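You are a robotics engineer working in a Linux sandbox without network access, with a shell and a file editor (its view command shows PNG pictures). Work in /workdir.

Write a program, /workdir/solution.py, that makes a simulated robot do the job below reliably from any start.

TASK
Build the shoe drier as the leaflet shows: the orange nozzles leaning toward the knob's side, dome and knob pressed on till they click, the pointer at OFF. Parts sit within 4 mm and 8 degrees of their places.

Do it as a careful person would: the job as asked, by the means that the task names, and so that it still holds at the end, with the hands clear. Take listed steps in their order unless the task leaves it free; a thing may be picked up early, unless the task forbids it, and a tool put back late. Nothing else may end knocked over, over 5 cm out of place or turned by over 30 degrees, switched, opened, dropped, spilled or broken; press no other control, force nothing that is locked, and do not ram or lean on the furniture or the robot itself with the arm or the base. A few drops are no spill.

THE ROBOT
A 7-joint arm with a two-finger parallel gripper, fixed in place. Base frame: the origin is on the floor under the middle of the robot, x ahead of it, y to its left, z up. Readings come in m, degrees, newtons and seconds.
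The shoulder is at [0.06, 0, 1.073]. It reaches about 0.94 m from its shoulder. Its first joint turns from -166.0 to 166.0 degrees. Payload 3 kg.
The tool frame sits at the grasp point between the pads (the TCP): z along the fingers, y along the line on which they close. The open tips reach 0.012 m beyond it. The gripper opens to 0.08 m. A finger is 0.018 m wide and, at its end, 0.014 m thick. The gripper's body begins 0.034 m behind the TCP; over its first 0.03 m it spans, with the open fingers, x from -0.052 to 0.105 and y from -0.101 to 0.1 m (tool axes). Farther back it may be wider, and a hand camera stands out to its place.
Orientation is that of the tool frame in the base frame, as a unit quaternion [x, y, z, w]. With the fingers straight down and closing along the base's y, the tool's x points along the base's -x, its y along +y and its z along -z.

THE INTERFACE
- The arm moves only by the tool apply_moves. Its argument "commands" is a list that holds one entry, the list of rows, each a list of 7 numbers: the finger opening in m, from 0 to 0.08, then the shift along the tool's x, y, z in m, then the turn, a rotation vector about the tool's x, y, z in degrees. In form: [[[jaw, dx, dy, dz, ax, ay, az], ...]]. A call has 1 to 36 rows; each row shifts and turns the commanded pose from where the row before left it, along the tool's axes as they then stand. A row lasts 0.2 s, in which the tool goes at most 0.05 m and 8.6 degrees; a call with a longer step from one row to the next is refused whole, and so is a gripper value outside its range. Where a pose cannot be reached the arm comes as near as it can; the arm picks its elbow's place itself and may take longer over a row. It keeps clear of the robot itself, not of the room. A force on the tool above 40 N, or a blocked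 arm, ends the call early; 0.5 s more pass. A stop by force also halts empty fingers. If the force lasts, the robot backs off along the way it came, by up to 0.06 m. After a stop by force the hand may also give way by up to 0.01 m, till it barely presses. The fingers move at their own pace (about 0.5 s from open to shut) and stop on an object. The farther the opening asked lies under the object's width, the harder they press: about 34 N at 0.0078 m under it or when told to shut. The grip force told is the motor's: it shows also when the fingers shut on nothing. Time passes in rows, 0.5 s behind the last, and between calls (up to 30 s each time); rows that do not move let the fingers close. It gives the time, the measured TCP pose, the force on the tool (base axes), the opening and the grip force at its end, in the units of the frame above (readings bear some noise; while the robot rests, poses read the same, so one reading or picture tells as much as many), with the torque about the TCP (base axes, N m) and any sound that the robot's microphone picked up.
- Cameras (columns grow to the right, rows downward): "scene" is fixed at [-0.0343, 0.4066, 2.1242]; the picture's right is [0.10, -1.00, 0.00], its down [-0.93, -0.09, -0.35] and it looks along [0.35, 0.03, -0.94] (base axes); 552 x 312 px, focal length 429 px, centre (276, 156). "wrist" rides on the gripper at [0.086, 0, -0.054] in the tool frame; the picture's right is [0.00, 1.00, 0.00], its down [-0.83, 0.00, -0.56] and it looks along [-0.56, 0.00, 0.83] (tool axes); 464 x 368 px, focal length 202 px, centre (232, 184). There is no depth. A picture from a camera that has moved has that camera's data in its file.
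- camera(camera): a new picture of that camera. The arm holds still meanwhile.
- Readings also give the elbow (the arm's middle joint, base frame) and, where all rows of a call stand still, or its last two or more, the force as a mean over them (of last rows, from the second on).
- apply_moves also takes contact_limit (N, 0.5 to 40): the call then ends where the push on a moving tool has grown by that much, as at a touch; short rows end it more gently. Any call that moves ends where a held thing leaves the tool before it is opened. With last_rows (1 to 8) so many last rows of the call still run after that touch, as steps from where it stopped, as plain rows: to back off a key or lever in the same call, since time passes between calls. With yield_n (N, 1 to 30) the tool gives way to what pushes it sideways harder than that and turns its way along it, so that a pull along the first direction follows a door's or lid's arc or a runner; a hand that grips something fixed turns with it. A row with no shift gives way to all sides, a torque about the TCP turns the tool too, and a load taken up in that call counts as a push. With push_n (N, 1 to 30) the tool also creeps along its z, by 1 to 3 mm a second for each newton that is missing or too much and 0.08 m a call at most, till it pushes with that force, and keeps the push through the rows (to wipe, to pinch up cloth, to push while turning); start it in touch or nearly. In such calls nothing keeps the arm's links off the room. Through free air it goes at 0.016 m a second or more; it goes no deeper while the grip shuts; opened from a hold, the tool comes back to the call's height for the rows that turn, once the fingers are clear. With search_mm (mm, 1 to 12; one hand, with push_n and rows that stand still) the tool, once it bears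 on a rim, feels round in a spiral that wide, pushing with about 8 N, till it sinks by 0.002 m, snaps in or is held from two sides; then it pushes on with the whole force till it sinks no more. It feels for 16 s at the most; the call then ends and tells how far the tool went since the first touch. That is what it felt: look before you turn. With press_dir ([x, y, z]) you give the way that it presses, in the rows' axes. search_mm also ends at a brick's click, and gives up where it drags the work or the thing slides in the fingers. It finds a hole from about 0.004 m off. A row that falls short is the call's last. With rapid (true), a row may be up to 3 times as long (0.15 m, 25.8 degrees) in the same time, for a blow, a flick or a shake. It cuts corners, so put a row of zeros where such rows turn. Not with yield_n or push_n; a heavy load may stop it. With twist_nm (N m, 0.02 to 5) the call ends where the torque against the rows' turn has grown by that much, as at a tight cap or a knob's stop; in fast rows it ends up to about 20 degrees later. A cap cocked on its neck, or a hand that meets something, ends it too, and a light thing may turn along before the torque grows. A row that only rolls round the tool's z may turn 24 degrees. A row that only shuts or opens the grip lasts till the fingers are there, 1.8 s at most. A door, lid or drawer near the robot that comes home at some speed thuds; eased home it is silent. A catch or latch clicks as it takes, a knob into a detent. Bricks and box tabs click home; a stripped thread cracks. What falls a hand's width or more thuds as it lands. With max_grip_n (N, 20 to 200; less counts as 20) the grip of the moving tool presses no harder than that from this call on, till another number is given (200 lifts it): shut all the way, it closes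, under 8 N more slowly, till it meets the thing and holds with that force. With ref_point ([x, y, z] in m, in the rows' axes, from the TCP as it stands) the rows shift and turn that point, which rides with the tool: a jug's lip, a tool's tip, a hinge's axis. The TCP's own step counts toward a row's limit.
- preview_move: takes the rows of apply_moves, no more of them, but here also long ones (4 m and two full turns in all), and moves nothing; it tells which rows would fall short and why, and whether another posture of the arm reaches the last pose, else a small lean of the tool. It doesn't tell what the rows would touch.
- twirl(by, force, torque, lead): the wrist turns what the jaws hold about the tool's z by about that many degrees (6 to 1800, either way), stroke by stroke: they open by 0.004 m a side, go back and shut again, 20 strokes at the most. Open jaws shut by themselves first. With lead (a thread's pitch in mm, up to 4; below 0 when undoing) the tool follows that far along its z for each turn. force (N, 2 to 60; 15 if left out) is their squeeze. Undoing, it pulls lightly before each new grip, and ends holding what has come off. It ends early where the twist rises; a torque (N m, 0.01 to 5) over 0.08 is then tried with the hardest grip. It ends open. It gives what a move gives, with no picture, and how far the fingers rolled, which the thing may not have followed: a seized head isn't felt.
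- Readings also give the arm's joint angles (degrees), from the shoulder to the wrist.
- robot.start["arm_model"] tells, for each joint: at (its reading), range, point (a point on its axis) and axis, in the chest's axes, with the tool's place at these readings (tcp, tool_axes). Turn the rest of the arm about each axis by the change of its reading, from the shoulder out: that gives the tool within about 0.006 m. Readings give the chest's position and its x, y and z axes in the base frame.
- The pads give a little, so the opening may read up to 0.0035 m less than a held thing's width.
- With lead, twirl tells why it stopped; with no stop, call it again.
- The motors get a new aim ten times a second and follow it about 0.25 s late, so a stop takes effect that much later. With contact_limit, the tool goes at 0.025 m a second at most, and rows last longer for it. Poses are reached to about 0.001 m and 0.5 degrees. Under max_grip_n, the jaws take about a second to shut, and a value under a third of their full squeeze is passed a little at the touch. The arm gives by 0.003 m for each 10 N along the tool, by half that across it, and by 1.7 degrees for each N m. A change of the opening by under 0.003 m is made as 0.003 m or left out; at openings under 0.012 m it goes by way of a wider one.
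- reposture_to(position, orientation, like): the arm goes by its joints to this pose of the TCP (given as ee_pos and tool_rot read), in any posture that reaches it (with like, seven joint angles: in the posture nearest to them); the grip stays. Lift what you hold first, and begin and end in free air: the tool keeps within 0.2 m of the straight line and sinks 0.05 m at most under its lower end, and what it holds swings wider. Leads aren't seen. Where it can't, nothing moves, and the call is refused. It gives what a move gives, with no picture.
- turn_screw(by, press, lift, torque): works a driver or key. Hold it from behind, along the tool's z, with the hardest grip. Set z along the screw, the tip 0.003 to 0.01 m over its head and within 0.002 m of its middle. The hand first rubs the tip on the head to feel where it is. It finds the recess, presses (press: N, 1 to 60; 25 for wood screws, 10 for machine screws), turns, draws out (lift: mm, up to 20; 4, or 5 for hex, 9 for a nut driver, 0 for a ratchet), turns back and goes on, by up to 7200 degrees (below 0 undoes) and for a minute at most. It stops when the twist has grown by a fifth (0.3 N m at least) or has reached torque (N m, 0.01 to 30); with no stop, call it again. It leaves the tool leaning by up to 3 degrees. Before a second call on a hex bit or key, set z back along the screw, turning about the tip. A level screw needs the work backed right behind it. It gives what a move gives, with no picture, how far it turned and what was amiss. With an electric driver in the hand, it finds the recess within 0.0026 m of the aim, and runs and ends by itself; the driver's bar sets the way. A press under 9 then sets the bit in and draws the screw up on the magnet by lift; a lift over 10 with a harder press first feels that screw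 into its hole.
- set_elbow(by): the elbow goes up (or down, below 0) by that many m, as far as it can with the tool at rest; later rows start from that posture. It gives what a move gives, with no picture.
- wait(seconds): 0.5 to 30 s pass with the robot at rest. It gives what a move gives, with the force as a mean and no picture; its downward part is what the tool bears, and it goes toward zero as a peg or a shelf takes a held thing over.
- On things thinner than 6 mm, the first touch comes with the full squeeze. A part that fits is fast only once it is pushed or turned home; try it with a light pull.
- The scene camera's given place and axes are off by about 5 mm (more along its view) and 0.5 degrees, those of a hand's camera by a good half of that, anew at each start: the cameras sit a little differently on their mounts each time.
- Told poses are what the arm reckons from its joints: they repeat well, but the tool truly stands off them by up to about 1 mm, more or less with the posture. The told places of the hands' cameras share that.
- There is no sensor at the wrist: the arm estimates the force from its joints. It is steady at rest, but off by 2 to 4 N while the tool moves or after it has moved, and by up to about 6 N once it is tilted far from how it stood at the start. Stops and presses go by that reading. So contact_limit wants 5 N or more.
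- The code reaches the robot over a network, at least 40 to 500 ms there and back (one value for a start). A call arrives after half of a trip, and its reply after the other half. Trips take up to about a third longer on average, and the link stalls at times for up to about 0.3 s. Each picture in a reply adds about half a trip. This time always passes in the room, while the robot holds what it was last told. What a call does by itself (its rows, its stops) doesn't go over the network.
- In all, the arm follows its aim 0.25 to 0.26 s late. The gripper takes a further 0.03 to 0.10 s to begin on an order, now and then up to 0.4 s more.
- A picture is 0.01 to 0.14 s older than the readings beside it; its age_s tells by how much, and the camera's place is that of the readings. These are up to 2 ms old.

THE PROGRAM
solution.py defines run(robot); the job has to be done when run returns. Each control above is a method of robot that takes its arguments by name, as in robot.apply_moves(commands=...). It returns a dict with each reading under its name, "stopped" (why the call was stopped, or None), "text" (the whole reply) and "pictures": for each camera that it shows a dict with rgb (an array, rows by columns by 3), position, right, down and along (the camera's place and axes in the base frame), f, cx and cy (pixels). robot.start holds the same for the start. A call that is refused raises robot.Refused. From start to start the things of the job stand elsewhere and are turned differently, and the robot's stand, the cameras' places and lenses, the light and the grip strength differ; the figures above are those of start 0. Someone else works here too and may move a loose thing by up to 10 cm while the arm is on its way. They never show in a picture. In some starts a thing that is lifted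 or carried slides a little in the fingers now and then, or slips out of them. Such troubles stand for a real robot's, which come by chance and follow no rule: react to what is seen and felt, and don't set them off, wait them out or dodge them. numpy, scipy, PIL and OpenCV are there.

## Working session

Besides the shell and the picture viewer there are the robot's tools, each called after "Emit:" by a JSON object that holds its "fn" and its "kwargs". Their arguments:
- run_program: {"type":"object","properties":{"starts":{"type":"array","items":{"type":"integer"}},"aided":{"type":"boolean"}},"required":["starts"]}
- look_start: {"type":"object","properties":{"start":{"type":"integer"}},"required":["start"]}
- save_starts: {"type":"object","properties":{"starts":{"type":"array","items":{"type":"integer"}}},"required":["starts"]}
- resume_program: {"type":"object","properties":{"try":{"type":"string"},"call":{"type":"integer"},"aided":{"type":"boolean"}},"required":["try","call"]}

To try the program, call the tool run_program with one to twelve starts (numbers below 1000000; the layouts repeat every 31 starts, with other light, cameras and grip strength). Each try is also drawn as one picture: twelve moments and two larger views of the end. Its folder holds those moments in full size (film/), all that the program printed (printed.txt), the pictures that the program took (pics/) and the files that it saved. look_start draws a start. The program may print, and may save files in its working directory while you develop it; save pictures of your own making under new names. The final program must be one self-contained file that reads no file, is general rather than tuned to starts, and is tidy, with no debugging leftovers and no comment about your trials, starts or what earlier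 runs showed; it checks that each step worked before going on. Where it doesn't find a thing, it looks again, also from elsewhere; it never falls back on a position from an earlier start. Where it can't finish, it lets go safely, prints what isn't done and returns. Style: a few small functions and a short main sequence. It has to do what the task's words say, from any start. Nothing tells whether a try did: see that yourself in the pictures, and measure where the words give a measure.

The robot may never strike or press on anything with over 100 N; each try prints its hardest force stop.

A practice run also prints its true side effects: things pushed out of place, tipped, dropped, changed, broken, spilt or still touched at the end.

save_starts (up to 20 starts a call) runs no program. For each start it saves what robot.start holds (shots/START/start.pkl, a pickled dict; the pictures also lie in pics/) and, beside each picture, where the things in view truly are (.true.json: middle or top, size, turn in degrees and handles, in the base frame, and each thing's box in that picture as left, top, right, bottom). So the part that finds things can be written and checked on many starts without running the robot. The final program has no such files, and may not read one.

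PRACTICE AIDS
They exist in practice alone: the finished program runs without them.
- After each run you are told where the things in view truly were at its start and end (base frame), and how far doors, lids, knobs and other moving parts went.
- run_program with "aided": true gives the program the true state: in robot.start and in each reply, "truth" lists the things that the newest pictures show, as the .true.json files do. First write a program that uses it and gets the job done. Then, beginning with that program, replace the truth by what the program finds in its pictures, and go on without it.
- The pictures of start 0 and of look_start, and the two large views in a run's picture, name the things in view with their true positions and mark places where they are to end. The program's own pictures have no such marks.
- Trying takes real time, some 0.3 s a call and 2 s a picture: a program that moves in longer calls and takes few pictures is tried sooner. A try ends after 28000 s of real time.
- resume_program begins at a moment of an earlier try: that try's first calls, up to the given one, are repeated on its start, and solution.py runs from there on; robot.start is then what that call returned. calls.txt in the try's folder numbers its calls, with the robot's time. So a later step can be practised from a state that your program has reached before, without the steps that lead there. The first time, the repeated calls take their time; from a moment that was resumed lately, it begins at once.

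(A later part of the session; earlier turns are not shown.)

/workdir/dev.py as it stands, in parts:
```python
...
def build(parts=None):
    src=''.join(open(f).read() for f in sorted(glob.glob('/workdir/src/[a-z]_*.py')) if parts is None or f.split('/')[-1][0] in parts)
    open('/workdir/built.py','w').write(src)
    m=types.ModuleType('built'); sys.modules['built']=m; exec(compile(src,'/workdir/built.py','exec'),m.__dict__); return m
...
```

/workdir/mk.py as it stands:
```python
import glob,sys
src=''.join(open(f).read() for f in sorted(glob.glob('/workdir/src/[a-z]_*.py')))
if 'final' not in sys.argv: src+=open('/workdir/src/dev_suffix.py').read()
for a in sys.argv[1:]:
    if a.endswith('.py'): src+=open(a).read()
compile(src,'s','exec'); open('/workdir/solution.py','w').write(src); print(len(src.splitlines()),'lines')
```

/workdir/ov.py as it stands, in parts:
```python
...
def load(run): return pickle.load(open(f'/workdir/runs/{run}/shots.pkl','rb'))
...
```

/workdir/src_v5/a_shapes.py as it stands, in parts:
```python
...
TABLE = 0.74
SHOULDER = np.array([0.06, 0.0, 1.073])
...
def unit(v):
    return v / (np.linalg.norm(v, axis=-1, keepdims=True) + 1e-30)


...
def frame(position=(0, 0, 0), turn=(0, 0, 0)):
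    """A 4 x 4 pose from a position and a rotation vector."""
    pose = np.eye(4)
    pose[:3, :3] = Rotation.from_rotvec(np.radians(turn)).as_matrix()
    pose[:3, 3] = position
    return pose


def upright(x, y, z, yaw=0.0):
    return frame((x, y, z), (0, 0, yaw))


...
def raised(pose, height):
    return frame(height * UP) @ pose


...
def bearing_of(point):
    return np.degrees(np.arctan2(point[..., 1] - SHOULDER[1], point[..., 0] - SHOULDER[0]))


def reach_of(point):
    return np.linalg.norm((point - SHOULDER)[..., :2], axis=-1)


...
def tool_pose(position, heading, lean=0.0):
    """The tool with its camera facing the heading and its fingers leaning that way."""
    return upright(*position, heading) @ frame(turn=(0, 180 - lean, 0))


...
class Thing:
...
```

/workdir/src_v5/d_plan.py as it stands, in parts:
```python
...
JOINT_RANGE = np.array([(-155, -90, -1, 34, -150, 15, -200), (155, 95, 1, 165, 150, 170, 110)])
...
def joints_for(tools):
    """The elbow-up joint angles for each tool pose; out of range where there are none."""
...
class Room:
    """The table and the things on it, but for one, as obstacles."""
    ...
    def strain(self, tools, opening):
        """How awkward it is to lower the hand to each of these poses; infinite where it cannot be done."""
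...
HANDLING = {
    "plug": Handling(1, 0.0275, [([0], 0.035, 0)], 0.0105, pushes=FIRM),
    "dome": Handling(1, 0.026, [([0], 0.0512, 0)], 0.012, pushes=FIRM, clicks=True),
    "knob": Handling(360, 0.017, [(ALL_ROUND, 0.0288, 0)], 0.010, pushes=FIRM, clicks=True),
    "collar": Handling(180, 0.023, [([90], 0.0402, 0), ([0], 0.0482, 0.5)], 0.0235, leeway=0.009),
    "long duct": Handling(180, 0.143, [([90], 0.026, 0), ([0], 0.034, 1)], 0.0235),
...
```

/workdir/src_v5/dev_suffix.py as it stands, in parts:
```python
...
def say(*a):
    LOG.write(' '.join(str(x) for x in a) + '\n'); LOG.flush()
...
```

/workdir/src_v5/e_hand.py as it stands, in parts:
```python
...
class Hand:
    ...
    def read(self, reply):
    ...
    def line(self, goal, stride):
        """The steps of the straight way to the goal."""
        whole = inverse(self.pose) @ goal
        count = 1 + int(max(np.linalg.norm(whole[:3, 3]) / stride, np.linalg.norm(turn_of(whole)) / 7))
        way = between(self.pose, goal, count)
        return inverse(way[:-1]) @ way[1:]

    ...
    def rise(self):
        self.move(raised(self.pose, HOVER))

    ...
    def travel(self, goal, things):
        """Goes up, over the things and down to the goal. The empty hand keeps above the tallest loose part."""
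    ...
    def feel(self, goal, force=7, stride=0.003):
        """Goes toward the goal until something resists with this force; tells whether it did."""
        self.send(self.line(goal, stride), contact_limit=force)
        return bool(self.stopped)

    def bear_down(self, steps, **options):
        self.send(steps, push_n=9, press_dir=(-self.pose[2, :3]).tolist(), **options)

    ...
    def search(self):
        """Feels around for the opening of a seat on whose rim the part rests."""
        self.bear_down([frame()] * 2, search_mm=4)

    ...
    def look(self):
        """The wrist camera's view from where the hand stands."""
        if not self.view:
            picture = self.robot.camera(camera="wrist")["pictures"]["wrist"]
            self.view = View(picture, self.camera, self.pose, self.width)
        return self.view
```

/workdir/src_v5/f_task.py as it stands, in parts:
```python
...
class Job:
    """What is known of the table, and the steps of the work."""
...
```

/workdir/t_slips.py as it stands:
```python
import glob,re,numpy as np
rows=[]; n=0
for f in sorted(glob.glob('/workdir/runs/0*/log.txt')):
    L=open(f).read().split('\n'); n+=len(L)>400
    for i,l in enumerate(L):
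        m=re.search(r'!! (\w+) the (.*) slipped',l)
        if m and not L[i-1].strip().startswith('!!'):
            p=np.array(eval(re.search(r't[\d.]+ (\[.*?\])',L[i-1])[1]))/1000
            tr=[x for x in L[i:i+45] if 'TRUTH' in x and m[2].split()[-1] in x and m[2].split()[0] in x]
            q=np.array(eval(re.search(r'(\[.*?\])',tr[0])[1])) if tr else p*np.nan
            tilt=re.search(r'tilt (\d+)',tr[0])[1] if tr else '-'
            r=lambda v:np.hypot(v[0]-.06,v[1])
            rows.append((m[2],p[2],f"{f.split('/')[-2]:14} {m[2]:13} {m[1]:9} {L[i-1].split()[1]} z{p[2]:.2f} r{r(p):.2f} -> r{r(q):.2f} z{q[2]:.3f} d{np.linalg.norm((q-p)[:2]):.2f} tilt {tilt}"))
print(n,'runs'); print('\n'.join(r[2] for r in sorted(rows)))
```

```bash
cd /workdir && export OMP_NUM_THREADS=1 OPENBLAS_NUM_THREADS=1 && grep "= survey" runs/031_start120/log.txt | head -3 | tr ';' '\n' | grep -n "collar\|long duct\|base" ; sed -n 440,448p runs/031_start120/log.txt | cut -c1-200; cat ov.py; python t_find2.py 031_start120:0 031_start122:0
```

```text
1:  = survey base [560.2, 381.8, 740.0] y-44.1 t0.0
8: long duct [697.0, 490.8, 740.4] y23.3 t0.0
9: long duct [421.4, 714.9, 741.0] y59.2 t0.0
10: collar [309.9, 721.6, 739.7] y141.5 t0.0
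11: collar [407.6, 552.8, 753.6] y-117.9 t174.6
16:  = survey base [560.4, 381.3, 740.0] y-44.1 t0.0
22: long duct [697.2, 490.7, 740.5] y23.3 t0.0
23: long duct [421.7, 714.5, 740.8] y59.1 t0.0
24: collar [407.8, 553.1, 740.0] y60.5 t0.0
27:  = survey base [560.4, 381.4, 740.0] y-44.1 t0.0
33: long duct [421.5, 715.2, 740.3] y61.6 t0.0
     settle long duct a0.68 d[0.1, 0.8, -0.3] r[0.0, 0.0, 0.2]
  = approach True strain 1.1 lean 5 w 0.0340
> take long duct
   #240 app t446.2 [421.2, 715.5, 918.8] F[-0.5, 0.5, 1.5] w0.0499      
   #241 app t448.2 [422.2, 715.0, 884.3] F[-0.4, 0.0, 1.4] w0.0499 {'contact_limit': 8}     
 > inspect long duct
   #242 shot 57
     settle long duct a0.37 d[-0.2, 0.0, -0.6] r[-0.0, -0.0, 3.5]
  !! inspect the long duct is not where it was
"""ov.py RUN idxs scale cols [crop] : overlays of the things as known at the NEXT shot (after fitting), raw if idx is negative"""
from dev import *
m=build('abcdef')
def load(run): return pickle.load(open(f'/workdir/runs/{run}/shots.pkl','rb'))
def view(c):
    c=dict(c); c['rgb']=cv2.imdecode(c['rgb'],1); cam=m.Camera(); cam.offset=c['offset']; cam.table_colour=c['colour']
    return m.View(c,cam,c['tool'],c['w'])
def things(c): return [m.Thing(k,p,m.SEATS[s] if s is not None else None) for k,p,s,h in c['things']]
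def held(c,T): return next((t for t,x in zip(T,c['things']) if x[3]),None)
def draw(v,T,scale,label='',crop=None):
    im=cv2.resize(v.rgb.astype(np.uint8),None,fx=scale,fy=scale,interpolation=cv2.INTER_CUBIC)
    for t in T:
        try: P,_=m.outline(t,v,T)
        except Exception: continue
        for u in ((v.project(P)[0]+.5)*scale).astype(int): im[max(u[1]-1,0):u[1]+(scale>2),max(u[0]-1,0):u[0]+(scale>2)]=(0,255,255)
    im=np.ascontiguousarray(im[::-1,::-1])
    if crop: im=np.ascontiguousarray(im[int(crop[1]*scale):int(crop[3]*scale),int(crop[0]*scale):int(crop[2]*scale)])
    cv2.putText(im,label,(5,18),0,0.55,(255,0,0),2); return im
if __name__=='__main__':
    S=load(sys.argv[1]); crop=eval(sys.argv[5]) if len(sys.argv)>5 else None
    tile([draw(view(S[abs(i)]),things(S[i]) if i>=0 else [],float(sys.argv[3]),f"{abs(i)} {S[abs(i)]['name']}",crop) for i in map(int,sys.argv[2].split(','))],int(sys.argv[4]))
031_start120:0 t65
   plug d1.0 tilt 0/0 a0.53
   collar d8.6 tilt 175/0 a0.56 BAD
   collar d1.6 tilt 0/0 a0.53
031_start122:0 t146
   plug d1.7 tilt 0/0 a0.58
   collar d2.5 tilt 0/0 a0.57
   collar d3.3 tilt 0/0 a0.56
   MISSED long duct [0.453, 0.831, 0.82] tilt 0
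   MISSED short duct [0.769, 0.264, 0.79] tilt 0
   glove nozzle d1.8 tilt 0/0 a0.59
   FALSE long duct [0.777 0.258 0.82 ] tilt 0 a0.22
```

```bash
cd /workdir && python t_slips.py | cut -c1-120; python - <<'E'
import glob,re,numpy as np
out={}
for f in sorted(glob.glob('runs/0[23]*/log.txt')):
    m=re.search(r'TRUTH foam insoles box (\[.*?\])',open(f).read())
    if m: p=eval(m[1]); out[int(re.search(r'start(\d+)',f)[1])%31]=round(float(np.hypot(p[0]-.06,p[1])),2)
print(out)
import collections
print(collections.Counter(re.search(r'TRUTH (.*?) \[',l)[1] for f in glob.glob('runs/03*/log.txt') for l in open(f) if 'TRUTH' in l))
E
```

```text
63 runs
031_start117   collar        take      app z0.80 r0.69 -> rnan znan dnan tilt -
017_start23    collar        take      app z0.81 r0.55 -> rnan znan dnan tilt -
020_start20    collar        take      app z0.81 r0.63 -> r0.63 z0.751 d0.00 tilt 0
014_start12    collar        grasp     app z0.81 r0.79 -> rnan znan dnan tilt -
031_start117   collar        mount     rep z0.89 r0.68 -> r0.68 z0.751 d0.03 tilt 0
031_start117   collar        mount     app z0.94 r0.85 -> rnan znan dnan tilt -
025_start104   collar        mount     app z0.94 r0.79 -> rnan znan dnan tilt -
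030_start113   collar        mount     rep z0.96 r0.74 -> r0.74 z0.751 d0.01 tilt 0
030_start112   dome          take      app z0.81 r0.54 -> rnan znan dnan tilt -
030_start113   dome          take      app z0.81 r0.47 -> r0.46 z0.758 d0.01 tilt 0
025_start100   dome          mount     app z0.89 r0.51 -> r0.50 z0.758 d0.00 tilt 0
030_start115   dome          mount     app z0.90 r0.55 -> r0.54 z0.758 d0.03 tilt 0
025_start103   dome          mount     rep z0.90 r0.55 -> r0.55 z0.758 d0.05 tilt 0
025_start94    dome          mount     rep z0.90 r0.60 -> r0.63 z0.758 d0.04 tilt 0
030_start113   glove nozzle  mount     rep z0.98 r0.51 -> r0.52 z0.751 d0.07 tilt 94
013_start17    knob          set_down  app z0.81 r0.35 -> rnan znan dnan tilt -
025_start104   knob          mount     rep z0.87 r0.53 -> r0.46 z0.750 d0.08 tilt 0
031_start117   long duct     take      app z0.80 r0.52 -> r0.50 z0.753 d0.06 tilt 90
022_start30    long duct     take      app z0.93 r0.59 -> rnan znan dnan tilt -
030_start115   long duct     take      app z0.93 r0.69 -> r0.70 z0.820 d0.01 tilt 0
031_start117   long duct     mount     rep z1.00 r0.56 -> r0.50 z0.753 d0.13 tilt 90
025_start102   long duct     mount     rep z1.00 r0.69 -> r0.70 z0.820 d0.00 tilt 1
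014_start17    plug          grasp     app z0.81 r0.48 -> r0.52 z0.758 d0.04 tilt 90
031_start123   plug          take      app z0.81 r0.56 -> r0.54 z0.758 d0.04 tilt 90
030_start112   plug          mount     rep z0.88 r0.59 -> r0.57 z0.758 d0.03 tilt 90
022_start4     plug          mount     rep z0.88 r0.67 -> r0.69 z0.810 d0.05 tilt 180
022_start4     plug          mount     rep z0.88 r0.49 -> r0.46 z0.758 d0.03 tilt 90
030_start112   plug          mount     rep z0.88 r0.71 -> r0.70 z0.810 d0.01 tilt 180
025_start94    shoe nozzle   mount     app z0.92 r0.57 -> r0.56 z0.757 d0.07 tilt 90
025_start104   shoe nozzle   mount     app z1.03 r0.74 -> r0.76 z0.771 d0.02 tilt 0
017_start17    shoe nozzle   line_up   app z1.03 r0.66 -> r0.78 z0.766 d0.14 tilt 143
031_start123   shoe nozzle   mount     app z1.03 r0.61 -> r0.76 z0.766 d0.20 tilt 143
022_start28    shoe nozzle   mount     rep z1.03 r0.58 -> r0.52 z0.771 d0.10 tilt 0
030_start112   shoe nozzle   mount     rep z1.07 r0.72 -> r0.93 z0.757 d0.25 tilt 90
031_start117   short duct    take      app z0.87 r0.79 -> r0.80 z0.790 d0.01 tilt 0
025_start104   short duct    take      app z0.87 r0.69 -> rnan znan dnan tilt -
025_start103   short duct    take      app z0.87 r0.78 -> r0.80 z0.752 d0.06 tilt 90
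025_start94    short duct    set_down  app z0.91 r0.89 -> r0.92 z0.752 d0.07 tilt 90
025_start102   short duct    mount     rep z0.98 r0.68 -> r0.68 z0.790 d0.00 tilt 0
030_start105   short duct    mount     app z1.04 r0.75 -> r0.76 z0.790 d0.00 tilt 0
{10: 1.1, 16: 1.09, 20: 1.1, 7: 1.1, 2: 1.19, 24: 1.1, 25: 1.1, 29: 1.14, 30: 1.05, 22: 1.07, 6: 1.12, 13: 1.21, 9: 1.12, 8: 1.1, 11: 1.07, 0: 1.14, 1: 1.12, 3: 1.19, 4: 1.1, 12: 1.21, 14: 1.16, 17: 1.1, 18: 1.15, 19: 1.14, 21: 1.03, 23: 1.12, 26: 1.1, 27: 1.1}
Counter({'cedar plug': 18, 'foam insoles box': 17, 'shoe nozzle': 7, 'drip collar': 3, 'long air duct': 3, 'vent dome': 2, 'glove nozzle': 2, 'short air duct': 2, 'timer knob': 1})
```

```bash
cd /workdir && export OMP_NUM_THREADS=1 OPENBLAS_NUM_THREADS=1 && grep "= survey" runs/031_start12[02]/log.txt | sed 's/.*| cam/cam/' | head -8; python ov.py 031_start120 -1,-4,-7,-8,57,-57 1.4 3
```

```text
cam [-0.1, -2.8, -2.9] [ 0.12 -0.21  0.48] bare 291
cam [-0.1, -2.8, -2.9] [ 0.12 -0.21  0.48] bare 310
cam [-0.1, -2.8, -2.9] [ 0.12 -0.21  0.48] bare 357
cam [-0.1, -2.8, -2.9] [ 0.12 -0.21  0.48] bare 393
cam [-3.1, -1.9, -5.1] [-0.18  0.12 -0.  ] bare 481
cam [-3.1, -1.9, -5.1] [-0.18  0.12 -0.  ] bare 566
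cam [-3.1, -1.9, -5.1] [-0.18  0.12 -0.  ] bare 566
cam [-3.1, -1.9, -5.1] [-0.18  0.12 -0.  ] bare 555
```

View /workdir/v/a.png

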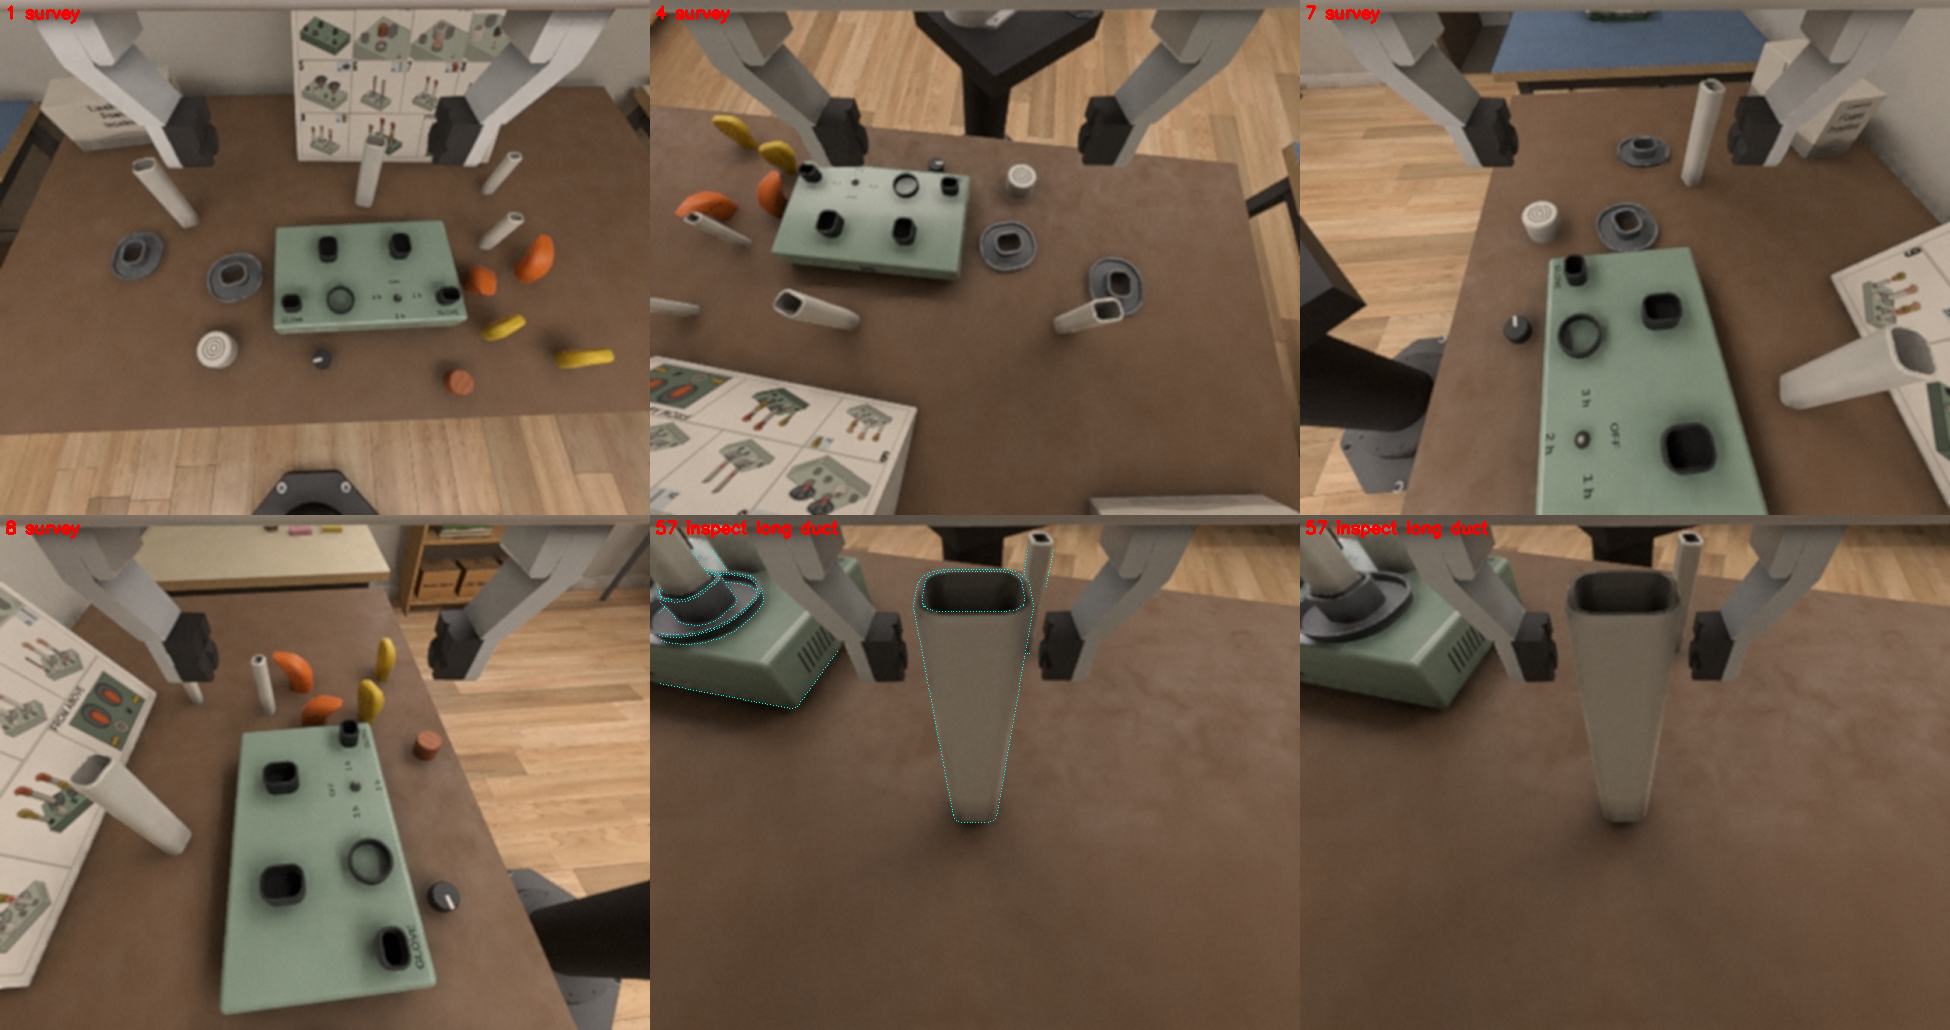

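```bash
cd /workdir && sed -n 30,46p runs/031_start116/log.txt | cut -c1-150; grep -n -B2 -A12 "slipped" runs/025_start94/log.txt | grep -A12 "short duct slipped" | cut -c1-150 | head -30;  grep -n -B2 -A12 "shoe nozzle slipped" runs/030_start112/log.txt | cut -c1-150 | head -30
cat > x_drag.py <<'E'

def _run(robot):
    job = Job(robot); hand = job.hand
    p = np.array([0.435, 0.826, 0.771]); b = bearing_of(p)
    hand.opening = 0
    inward = -unit((p - SHOULDER) * (1, 1, 0))
    tool = tool_pose(p + inward * 0.004, b + 180, -48) @ frame((0.009, 0, -0.012))
    say('joints', joints_for(np.array([tool])), reach_of(tool[:3, 3]))
    hand.travel(raised(tool, 0.05), [Thing('long duct', upright(0.353, 0.797, TABLE))])
    hand.look()
    hand.feel(raised(tool, -0.01), 6, 0.002)
    hand.look()
    hand.bear_down(hand.line(frame(inward * 0.03) @ hand.pose, 0.003))
    hand.look()
    hand.bear_down(hand.line(frame(inward * 0.04) @ hand.pose, 0.003))
    hand.look()
    hand.rise(); hand.look()
E
python mk.py x_drag.py
```

```text
   #29 app t50.0 [583.2, 494.7, 1030.6] F[1.1, 0.3, 1.8] w0.08      
   #30 shot 8
  = survey base [631.0, 490.4, 740.0] y132.6 t0.0; leaflet [753.6, 729.5, 741.8] y-50.0 t0.0; shoe nozzle [600.5, 315.3, 740.3] y-148.8 t0.0; shoe noz
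> next_move 
> approach plug
   #31 rep t70.2 [393.7, 729.9, 1031.3] F[1.9, -1.4, 2.2] w0.08    [64.2, 49.4, 0.8, 51.6, 3.5, 70.9, -26.5]  
   #32 app t75.3 [402.3, 748.4, 810.6] F[0.8, 0.6, 3.0] w0.0512      
 > inspect plug
   #33 shot 9
  TRUTH cedar plug [0.435, 0.826, 0.755] -84.0 tilt 0 d0.084 
  TRUTH foam insoles box [0.454, 1.048, 0.795] -37.0 tilt 0 d9.000 
     settle plug a0.01 d[1.2, 0.6, -0.0] r[-0.0, 0.0, 0.4]
  !! inspect the plug is not where it was
  !! approach the plug is not where it was
> back_off 
   #34 app t77.5 [402.3, 748.4, 810.7] F[0.8, 0.8, 3.0] w0.0611      
   #35 app t79.6 [402.2, 748.1, 855.9] F[-1.4, 0.0, 1.7] w0.0611      
375:  !! set_down the short duct slipped out of the fingers
376-> back_off 
377-   #233 app t468.0 [868.5, 373.7, 910.2] F[-1.8, -1.4, -2.9] w0.01      
378-   #234 app t469.9 [868.5, 373.5, 955.2] F[-1.1, -1.8, -3.2] w0.01      
379-> survey 
380-   #235 app t472.4 [841.4, 361.0, 1160.3] F[-1.0, -0.6, -1.7] w0.01      
381-   #236 rep t475.3 [687.2, 355.7, 1167.4] F[-0.7, -0.3, -1.7] w0.01    [29.4, 23.6, 1.3, 75.2, -4.0, 69.9, -85.7]  
382-   #237 rep t478.3 [499.8, 294.7, 1160.1] F[1.3, -0.2, 0.0] w0.01    [35.7, 0.6, -1.9, 102.8, 0.0, 86.5, 0.0]  
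383-   #238 app t479.5 [501.2, 294.2, 1160.0] F[1.3, -0.3, -0.4] w0.01      
384-   #239 shot 57
385-  TRUTH short air duct [0.923, 0.329, 0.752] 50.0 tilt 90 d0.079 
386-   #240 rep t481.9 [251.1, 494.6, 1159.5] F[-0.9, 0.1, -1.3] w0.01    [51.9, 1.0, 17.1, 102.4, -0.4, 86.8, 0.1]  
387-   #241 app t483.0 [252.4, 493.5, 1160.7] F[-0.6, 0.2, -1.5] w0.01      
679-   #418 app t758.7 [745.9, 221.8, 1070.4] F[0.9, 0.7, -1.3] w0.0343      
680-   #419 rep t760.0 [736.5, 240.4, 1071.4] F[0.2, 1.1, 0.5] w0.0  thud the held thing left the tool; the commanded pose is now the measured one [19
681:  !! mount the shoe nozzle slipped out of the fingers
682-> back_off 
683-   #420 app t761.2 [736.6, 238.7, 1071.2] F[0.6, 0.8, 0.2] w0.0099      
684-> survey 
685-   #421 app t762.6 [736.3, 238.6, 1160.1] F[-0.1, 1.3, 0.4] w0.0099      
686-   #422 rep t764.1 [664.7, 188.1, 1170.6] F[0.7, 0.9, 0.7] w0.0099    [16.9, 17.0, 0.3, 80.2, 0.1, 87.5, -27.6]  
687-   #423 rep t765.6 [571.6, 138.3, 1160.1] F[0.7, 1.4, 0.8] w0.0099    [17.2, 0.7, -2.0, 102.6, 0.0, 86.6, 0.1]  
688-   #424 app t766.6 [571.7, 138.4, 1160.1] F[0.7, 1.4, 0.7] w0.0099      
689-   #425 shot 101
690-  TRUTH shoe nozzle [0.88, 0.447, 0.757] -114.0 tilt 90 d0.243 
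691-   #426 rep t769.4 [400.8, 405.7, 1160.6] F[0.4, 0.0, 0.1] w0.0099    [33.9, 0.8, 16.1, 102.5, -0.1, 86.8, -0.1]  
692-   #427 app t771.2 [398.7, 407.2, 1159.5] F[0.7, 0.0, 0.3] w0.0099      
693-   #428 shot 102
1678 lines
```

Emit:
{"fn": "resume_program", "kwargs": {"try": "031_start116", "call": 35, "aided": true}}

```text
start 116: the program ran to its end; ended at 90 s after 4 calls; force stops 1, the hardest at 47 N; side effects: none; picture: runs/032_start116/film.png
truly, at the start (base frame, m): drier base middle [0.631, 0.491, 0.779], turned 133.0 degrees; cedar plug middle [0.402, 0.749, 0.755], turned -87.0 degrees; drip collar middle [0.23, 0.526, 0.751], turned -27.0 degrees; long air duct middle [0.353, 0.797, 0.82], turned -30.0 degrees; shoe nozzle middle [0.594, 0.326, 0.771], turned -150.0 degrees; short air duct middle [0.776, 0.318, 0.79], turned -61.0 degrees; glove nozzle middle [0.565, 0.141, 0.775], turned 119.0 degrees; drip collar middle [0.254, 0.706, 0.751], turned 153.0 degrees; long air duct middle [0.478, 0.326, 0.82], turned -59.0 degrees; shoe nozzle middle [0.701, 0.249, 0.771], turned -124.0 degrees; short air duct middle [0.771, 0.206, 0.79], turned -29.0 degrees; glove nozzle middle [0.666, 0.17, 0.775], turned 74.0 degrees; vent dome middle [0.334, 0.376, 0.758], turned -25.0 degrees; timer knob middle [0.512, 0.364, 0.75], turned -40.0 degrees
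truly, at the end (base frame, m): drier base middle [0.631, 0.491, 0.779], turned 133.0 degrees; cedar plug middle [0.435, 0.826, 0.755], turned -84.0 degrees; long air duct middle [0.351, 0.797, 0.82], turned -30.0 degrees; shoe nozzle middle [0.594, 0.326, 0.771], turned -150.0 degrees; short air duct middle [0.776, 0.318, 0.79], turned -61.0 degrees; glove nozzle middle [0.565, 0.141, 0.775], turned 119.0 degrees; long air duct middle [0.478, 0.326, 0.82], turned -59.0 degrees; shoe nozzle middle [0.701, 0.249, 0.771], turned -124.0 degrees; short air duct middle [0.771, 0.206, 0.79], turned -29.0 degrees; glove nozzle middle [0.666, 0.17, 0.775], turned 74.0 degrees; vent dome middle [0.334, 0.376, 0.758], turned -25.0 degrees; timer knob middle [0.512, 0.364, 0.75], turned -40.0 degrees; foam insoles box middle [0.454, 1.048, 0.795], turned -37.0 degrees; shoe drier leaflet middle [0.752, 0.73, 0.873], turned -50.0 degrees
658, in run
    try: _run(spy)
         ~~~~^^^^^
  File "solution.py", line 1670, in _run
    hand.travel(raised(tool, 0.05), [Thing('long duct', upright(0.353, 0.797, TABLE))])
    ~~~~~~~~~~~^^^^^^^^^^^^^^^^^^^^^^^^^^^^^^^^^^^^^^^^^^^^^^^^^^^^^^^^^^^^^^^^^^^^^^^^
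  File "solution.py", line 1241, in travel
    self.move(goal)
    ~~~~~~~~~^^^^^^
  File "solution.py", line 1207, in move
    self.expect_free_way()
    ~~~~~~~~~~~~~~~~~~~~^^
  File "solution.py", line 1201, in expect_free_way
    raise Trouble("the arm was stopped on its way")
<run_path>.Trouble: the arm was stopped on its way
```

```bash
cd /workdir && head -12 runs/032_start116/log.txt | cut -c1-400
```

```text
joints [[ 6.55821814e+01  9.26701396e+01  0.00000000e+00  2.67572679e+01
  -3.25675479e-14  1.25725925e+01 -1.80000000e+02]] 0.9002433464292979
   #1 app t81.2 [402.4, 748.5, 940.7] F[0.8, 0.5, 2.4] w0.0      
   #2 rep t84.1 [426.1, 795.1, 930.8] F[2.1, 0.6, 2.6] w0.0    [63.1, 61.0, 3.7, 53.3, -2.7, 37.7, -101.4]  
   #3 rep t87.0 [431.7, 820.0, 939.9] F[0.0, -0.7, 0.7] w0.0    [65.9, 62.4, -0.4, 59.6, 1.1, 9.9, -180.9]  
   #4 app t89.8 [432.9, 824.1, 884.5] F[-0.3, -0.1, 3.7] w0.0   stopped in row 10: the force on the tool passed its limit at 47 N (the readings are from after the stop); the commanded pose is now the measured one   
Traceback (most recent call last):
  File "solution.py", line 1658, in run
    try: _run(spy)
         ~~~~^^^^^
  File "solution.py", line 1670, in _run
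    hand.travel(raised(tool, 0.05), [Thing('long duct', upright(0.353, 0.797, TABLE))])
```

View /workdir/runs/032_start116/film.png

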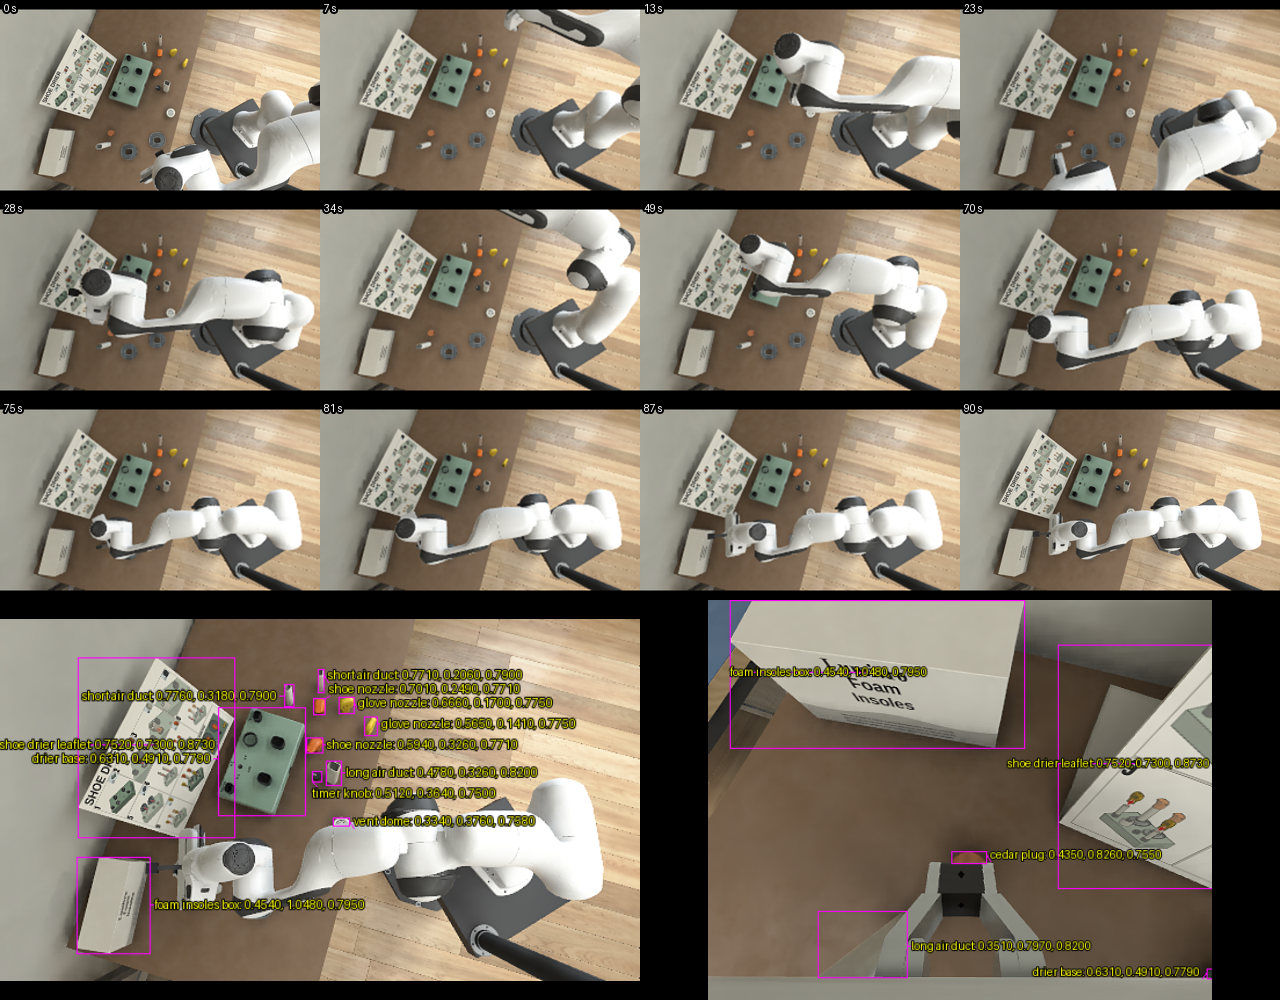

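```bash
cd /workdir && export OMP_NUM_THREADS=1 OPENBLAS_NUM_THREADS=1 && cat > t_x.py <<'E'
from dev import *
m=build('abcdef')
st=pickle.load(open('shots/0/start.pkl','rb')); am=st['arm_model']
print([j['range'] for j in (am['joints'] if 'joints' in am else am)])
room=m.Room([])
for j4,j6 in ((34,15),(34,5),(30,5),(30,2)):
    m.JOINT_RANGE[0,3]=j4; m.JOINT_RANGE[0,5]=j6; out=[]
    for k in m.HANDLING:
        best=None
        for r in np.arange(.86,.94,.002):
            T=np.array([m.tool_pose(np.array([.06+r,0,.74+m.HANDLING[k].height]),180,l) for l in np.arange(-54,-10,3)])
            s=room.strain(T,.05)
            if np.isfinite(s).any(): best=(round(r,3),np.arange(-54,-10,3)[s.argmin()])
        out.append(f'{k} {best[0]} {best[1]}')
    print(j4,j6,'; '.join(out))
E
python t_x.py; grep -h "out of reach" runs/0[23]*/log.txt | cut -c1-230 | awk 'NR%3==0' | head -12
```

```text
   #171 app t293.3 [221.3, 828.1, 984.2] F[-0.6, 1.3, 0.2] w0.0338      ['out of reach, approached as far as the arm can: row 3 (row 3: the arm is stretched; short by 0.025 m and 2.0 degrees)']
   #176 app t320.0 [331.2, 732.9, 992.2] F[-0.4, 0.0, -2.1] w0.0696      ['out of reach, approached as far as the arm can: row 1 (row 1: the arm is stretched; short by 0.013 m and 0.0 degrees)']
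   #174 app t355.4 [-127.3, 389.0, 1039.6] F[0.8, 1.5, 0.2] w0.0463      ["out of reach, approached as far as the arm can: row 8 (row 8: the arm would meet the robot's body; short by 0.008 m and 3.0 degrees)"]
   #285 app t612.2 [-174.4, 296.1, 1048.8] F[0.7, 1.2, -1.1] w0.0363      ["out of reach, approached as far as the arm can: row 1 (row 1: the arm would meet the robot's body; short by 0.011 m and 1.0 degrees)"]
   #359 app t783.3 [-145.4, 375.7, 1046.3] F[1.6, 0.9, 1.1] w0.0463      ["out of reach, approached as far as the arm can: row 1 (row 1: the arm would meet the robot's body; short by 0.011 m and 5.0 degrees)"]
   #278 app t679.0 [-106.9, 336.0, 1044.3] F[0.9, -0.2, 1.3] w0.0455      ["out of reach, approached as far as the arm can: row 1 (row 1: the arm would meet the robot's body; short by 0.011 m and 2.0 degrees)"]
   #348 app t857.2 [-117.5, 324.7, 1044.0] F[0.2, -0.1, 0.3] w0.0446      ["out of reach, approached as far as the arm can: row 9 (row 9: the arm would meet the robot's body; short by 0.011 m and 3.0 degrees)"]
   #419 app t1039.3 [-115.8, 321.3, 1042.2] F[-0.1, 0.1, 1.3] w0.0446      ["out of reach, approached as far as the arm can: row 1 (row 1: the arm would meet the robot's body; short by 0.01 m and 1.0 degrees)"]
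   #83 app t191.1 [700.6, 492.6, 864.2] F[0.1, -0.9, 2.5] w0.0353 {'contact_limit': 7}     ['out of reach, approached as far as the arm can: row 1 (row 1: the arm is stretched; short by 0.004 m and 3.0 degrees)']Traceback (most recent call last):
  File "/workdir/t_x.py", line 4, in <module>
    print([j['range'] for j in (am['joints'] if 'joints' in am else am)])
           ~^^^^^^^^^
TypeError: string indices must be integers, not 'str'
```

```bash
cd /workdir && export OMP_NUM_THREADS=1 OPENBLAS_NUM_THREADS=1 && sed -i "s/^print(\[j.*/print(str(am)[:1500])/" t_x.py && python t_x.py
```

```text
{'at': [22.22, -36.25, 0.5, 148.34, 0.31, 67.84, 22.48], 'range': [[-164.0, 164.0], [-99.0, 99.0], [-164.0, 164.0], [6.0, 174.0], [-164.0, 164.0], [-33.0, 179.0], [-209.0, 119.0]], 'point': [[0.06, 0.0, 0.0], [0.06, 0.0, 0.0], [-0.113, -0.0707, 0.2548], [-0.0517, -0.0448, 0.3036], [0.3056, 0.1036, 0.2357], [0.3056, 0.1036, 0.2357], [0.387, 0.1373, 0.1288]], 'axis': [[0.0, 0.0, 1.0], [-0.3781, 0.9258, 0.0], [-0.5474, -0.2236, 0.8065], [-0.3846, 0.9231, -0.0051], [0.8561, 0.3546, -0.3761], [-0.3827, 0.9239, -0.0001], [0.0013, 0.0004, -1.0]], 'slides': [False, False, False, False, False, False, False], 'tcp': [0.3871, 0.1374, 0.0288], 'tool_axes': [[-1.0, -0.0004, -0.0013], [-0.0004, 1.0, 0.0004], [0.0013, 0.0004, -1.0]]}
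34 15 plug 0.888 -39; dome 0.886 -39; knob 0.882 -36; collar 0.886 -39; long duct 0.92 -48; short duct 0.904 -42; shoe nozzle 0.892 -39; glove nozzle 0.894 -39
34 5 plug 0.89 -42; dome 0.89 -45; knob 0.888 -45; collar 0.89 -45; long duct 0.922 -51; short duct 0.908 -48; shoe nozzle 0.896 -45; glove nozzle 0.898 -45
30 5 plug 0.892 -45; dome 0.892 -45; knob 0.888 -42; collar 0.89 -45; long duct 0.924 -54; short duct 0.91 -48; shoe nozzle 0.896 -45; glove nozzle 0.9 -45
30 2 plug 0.892 -45; dome 0.892 -45; knob 0.888 -42; collar 0.89 -45; long duct 0.924 -54; short duct 0.91 -48; shoe nozzle 0.896 -45; glove nozzle 0.9 -45
```

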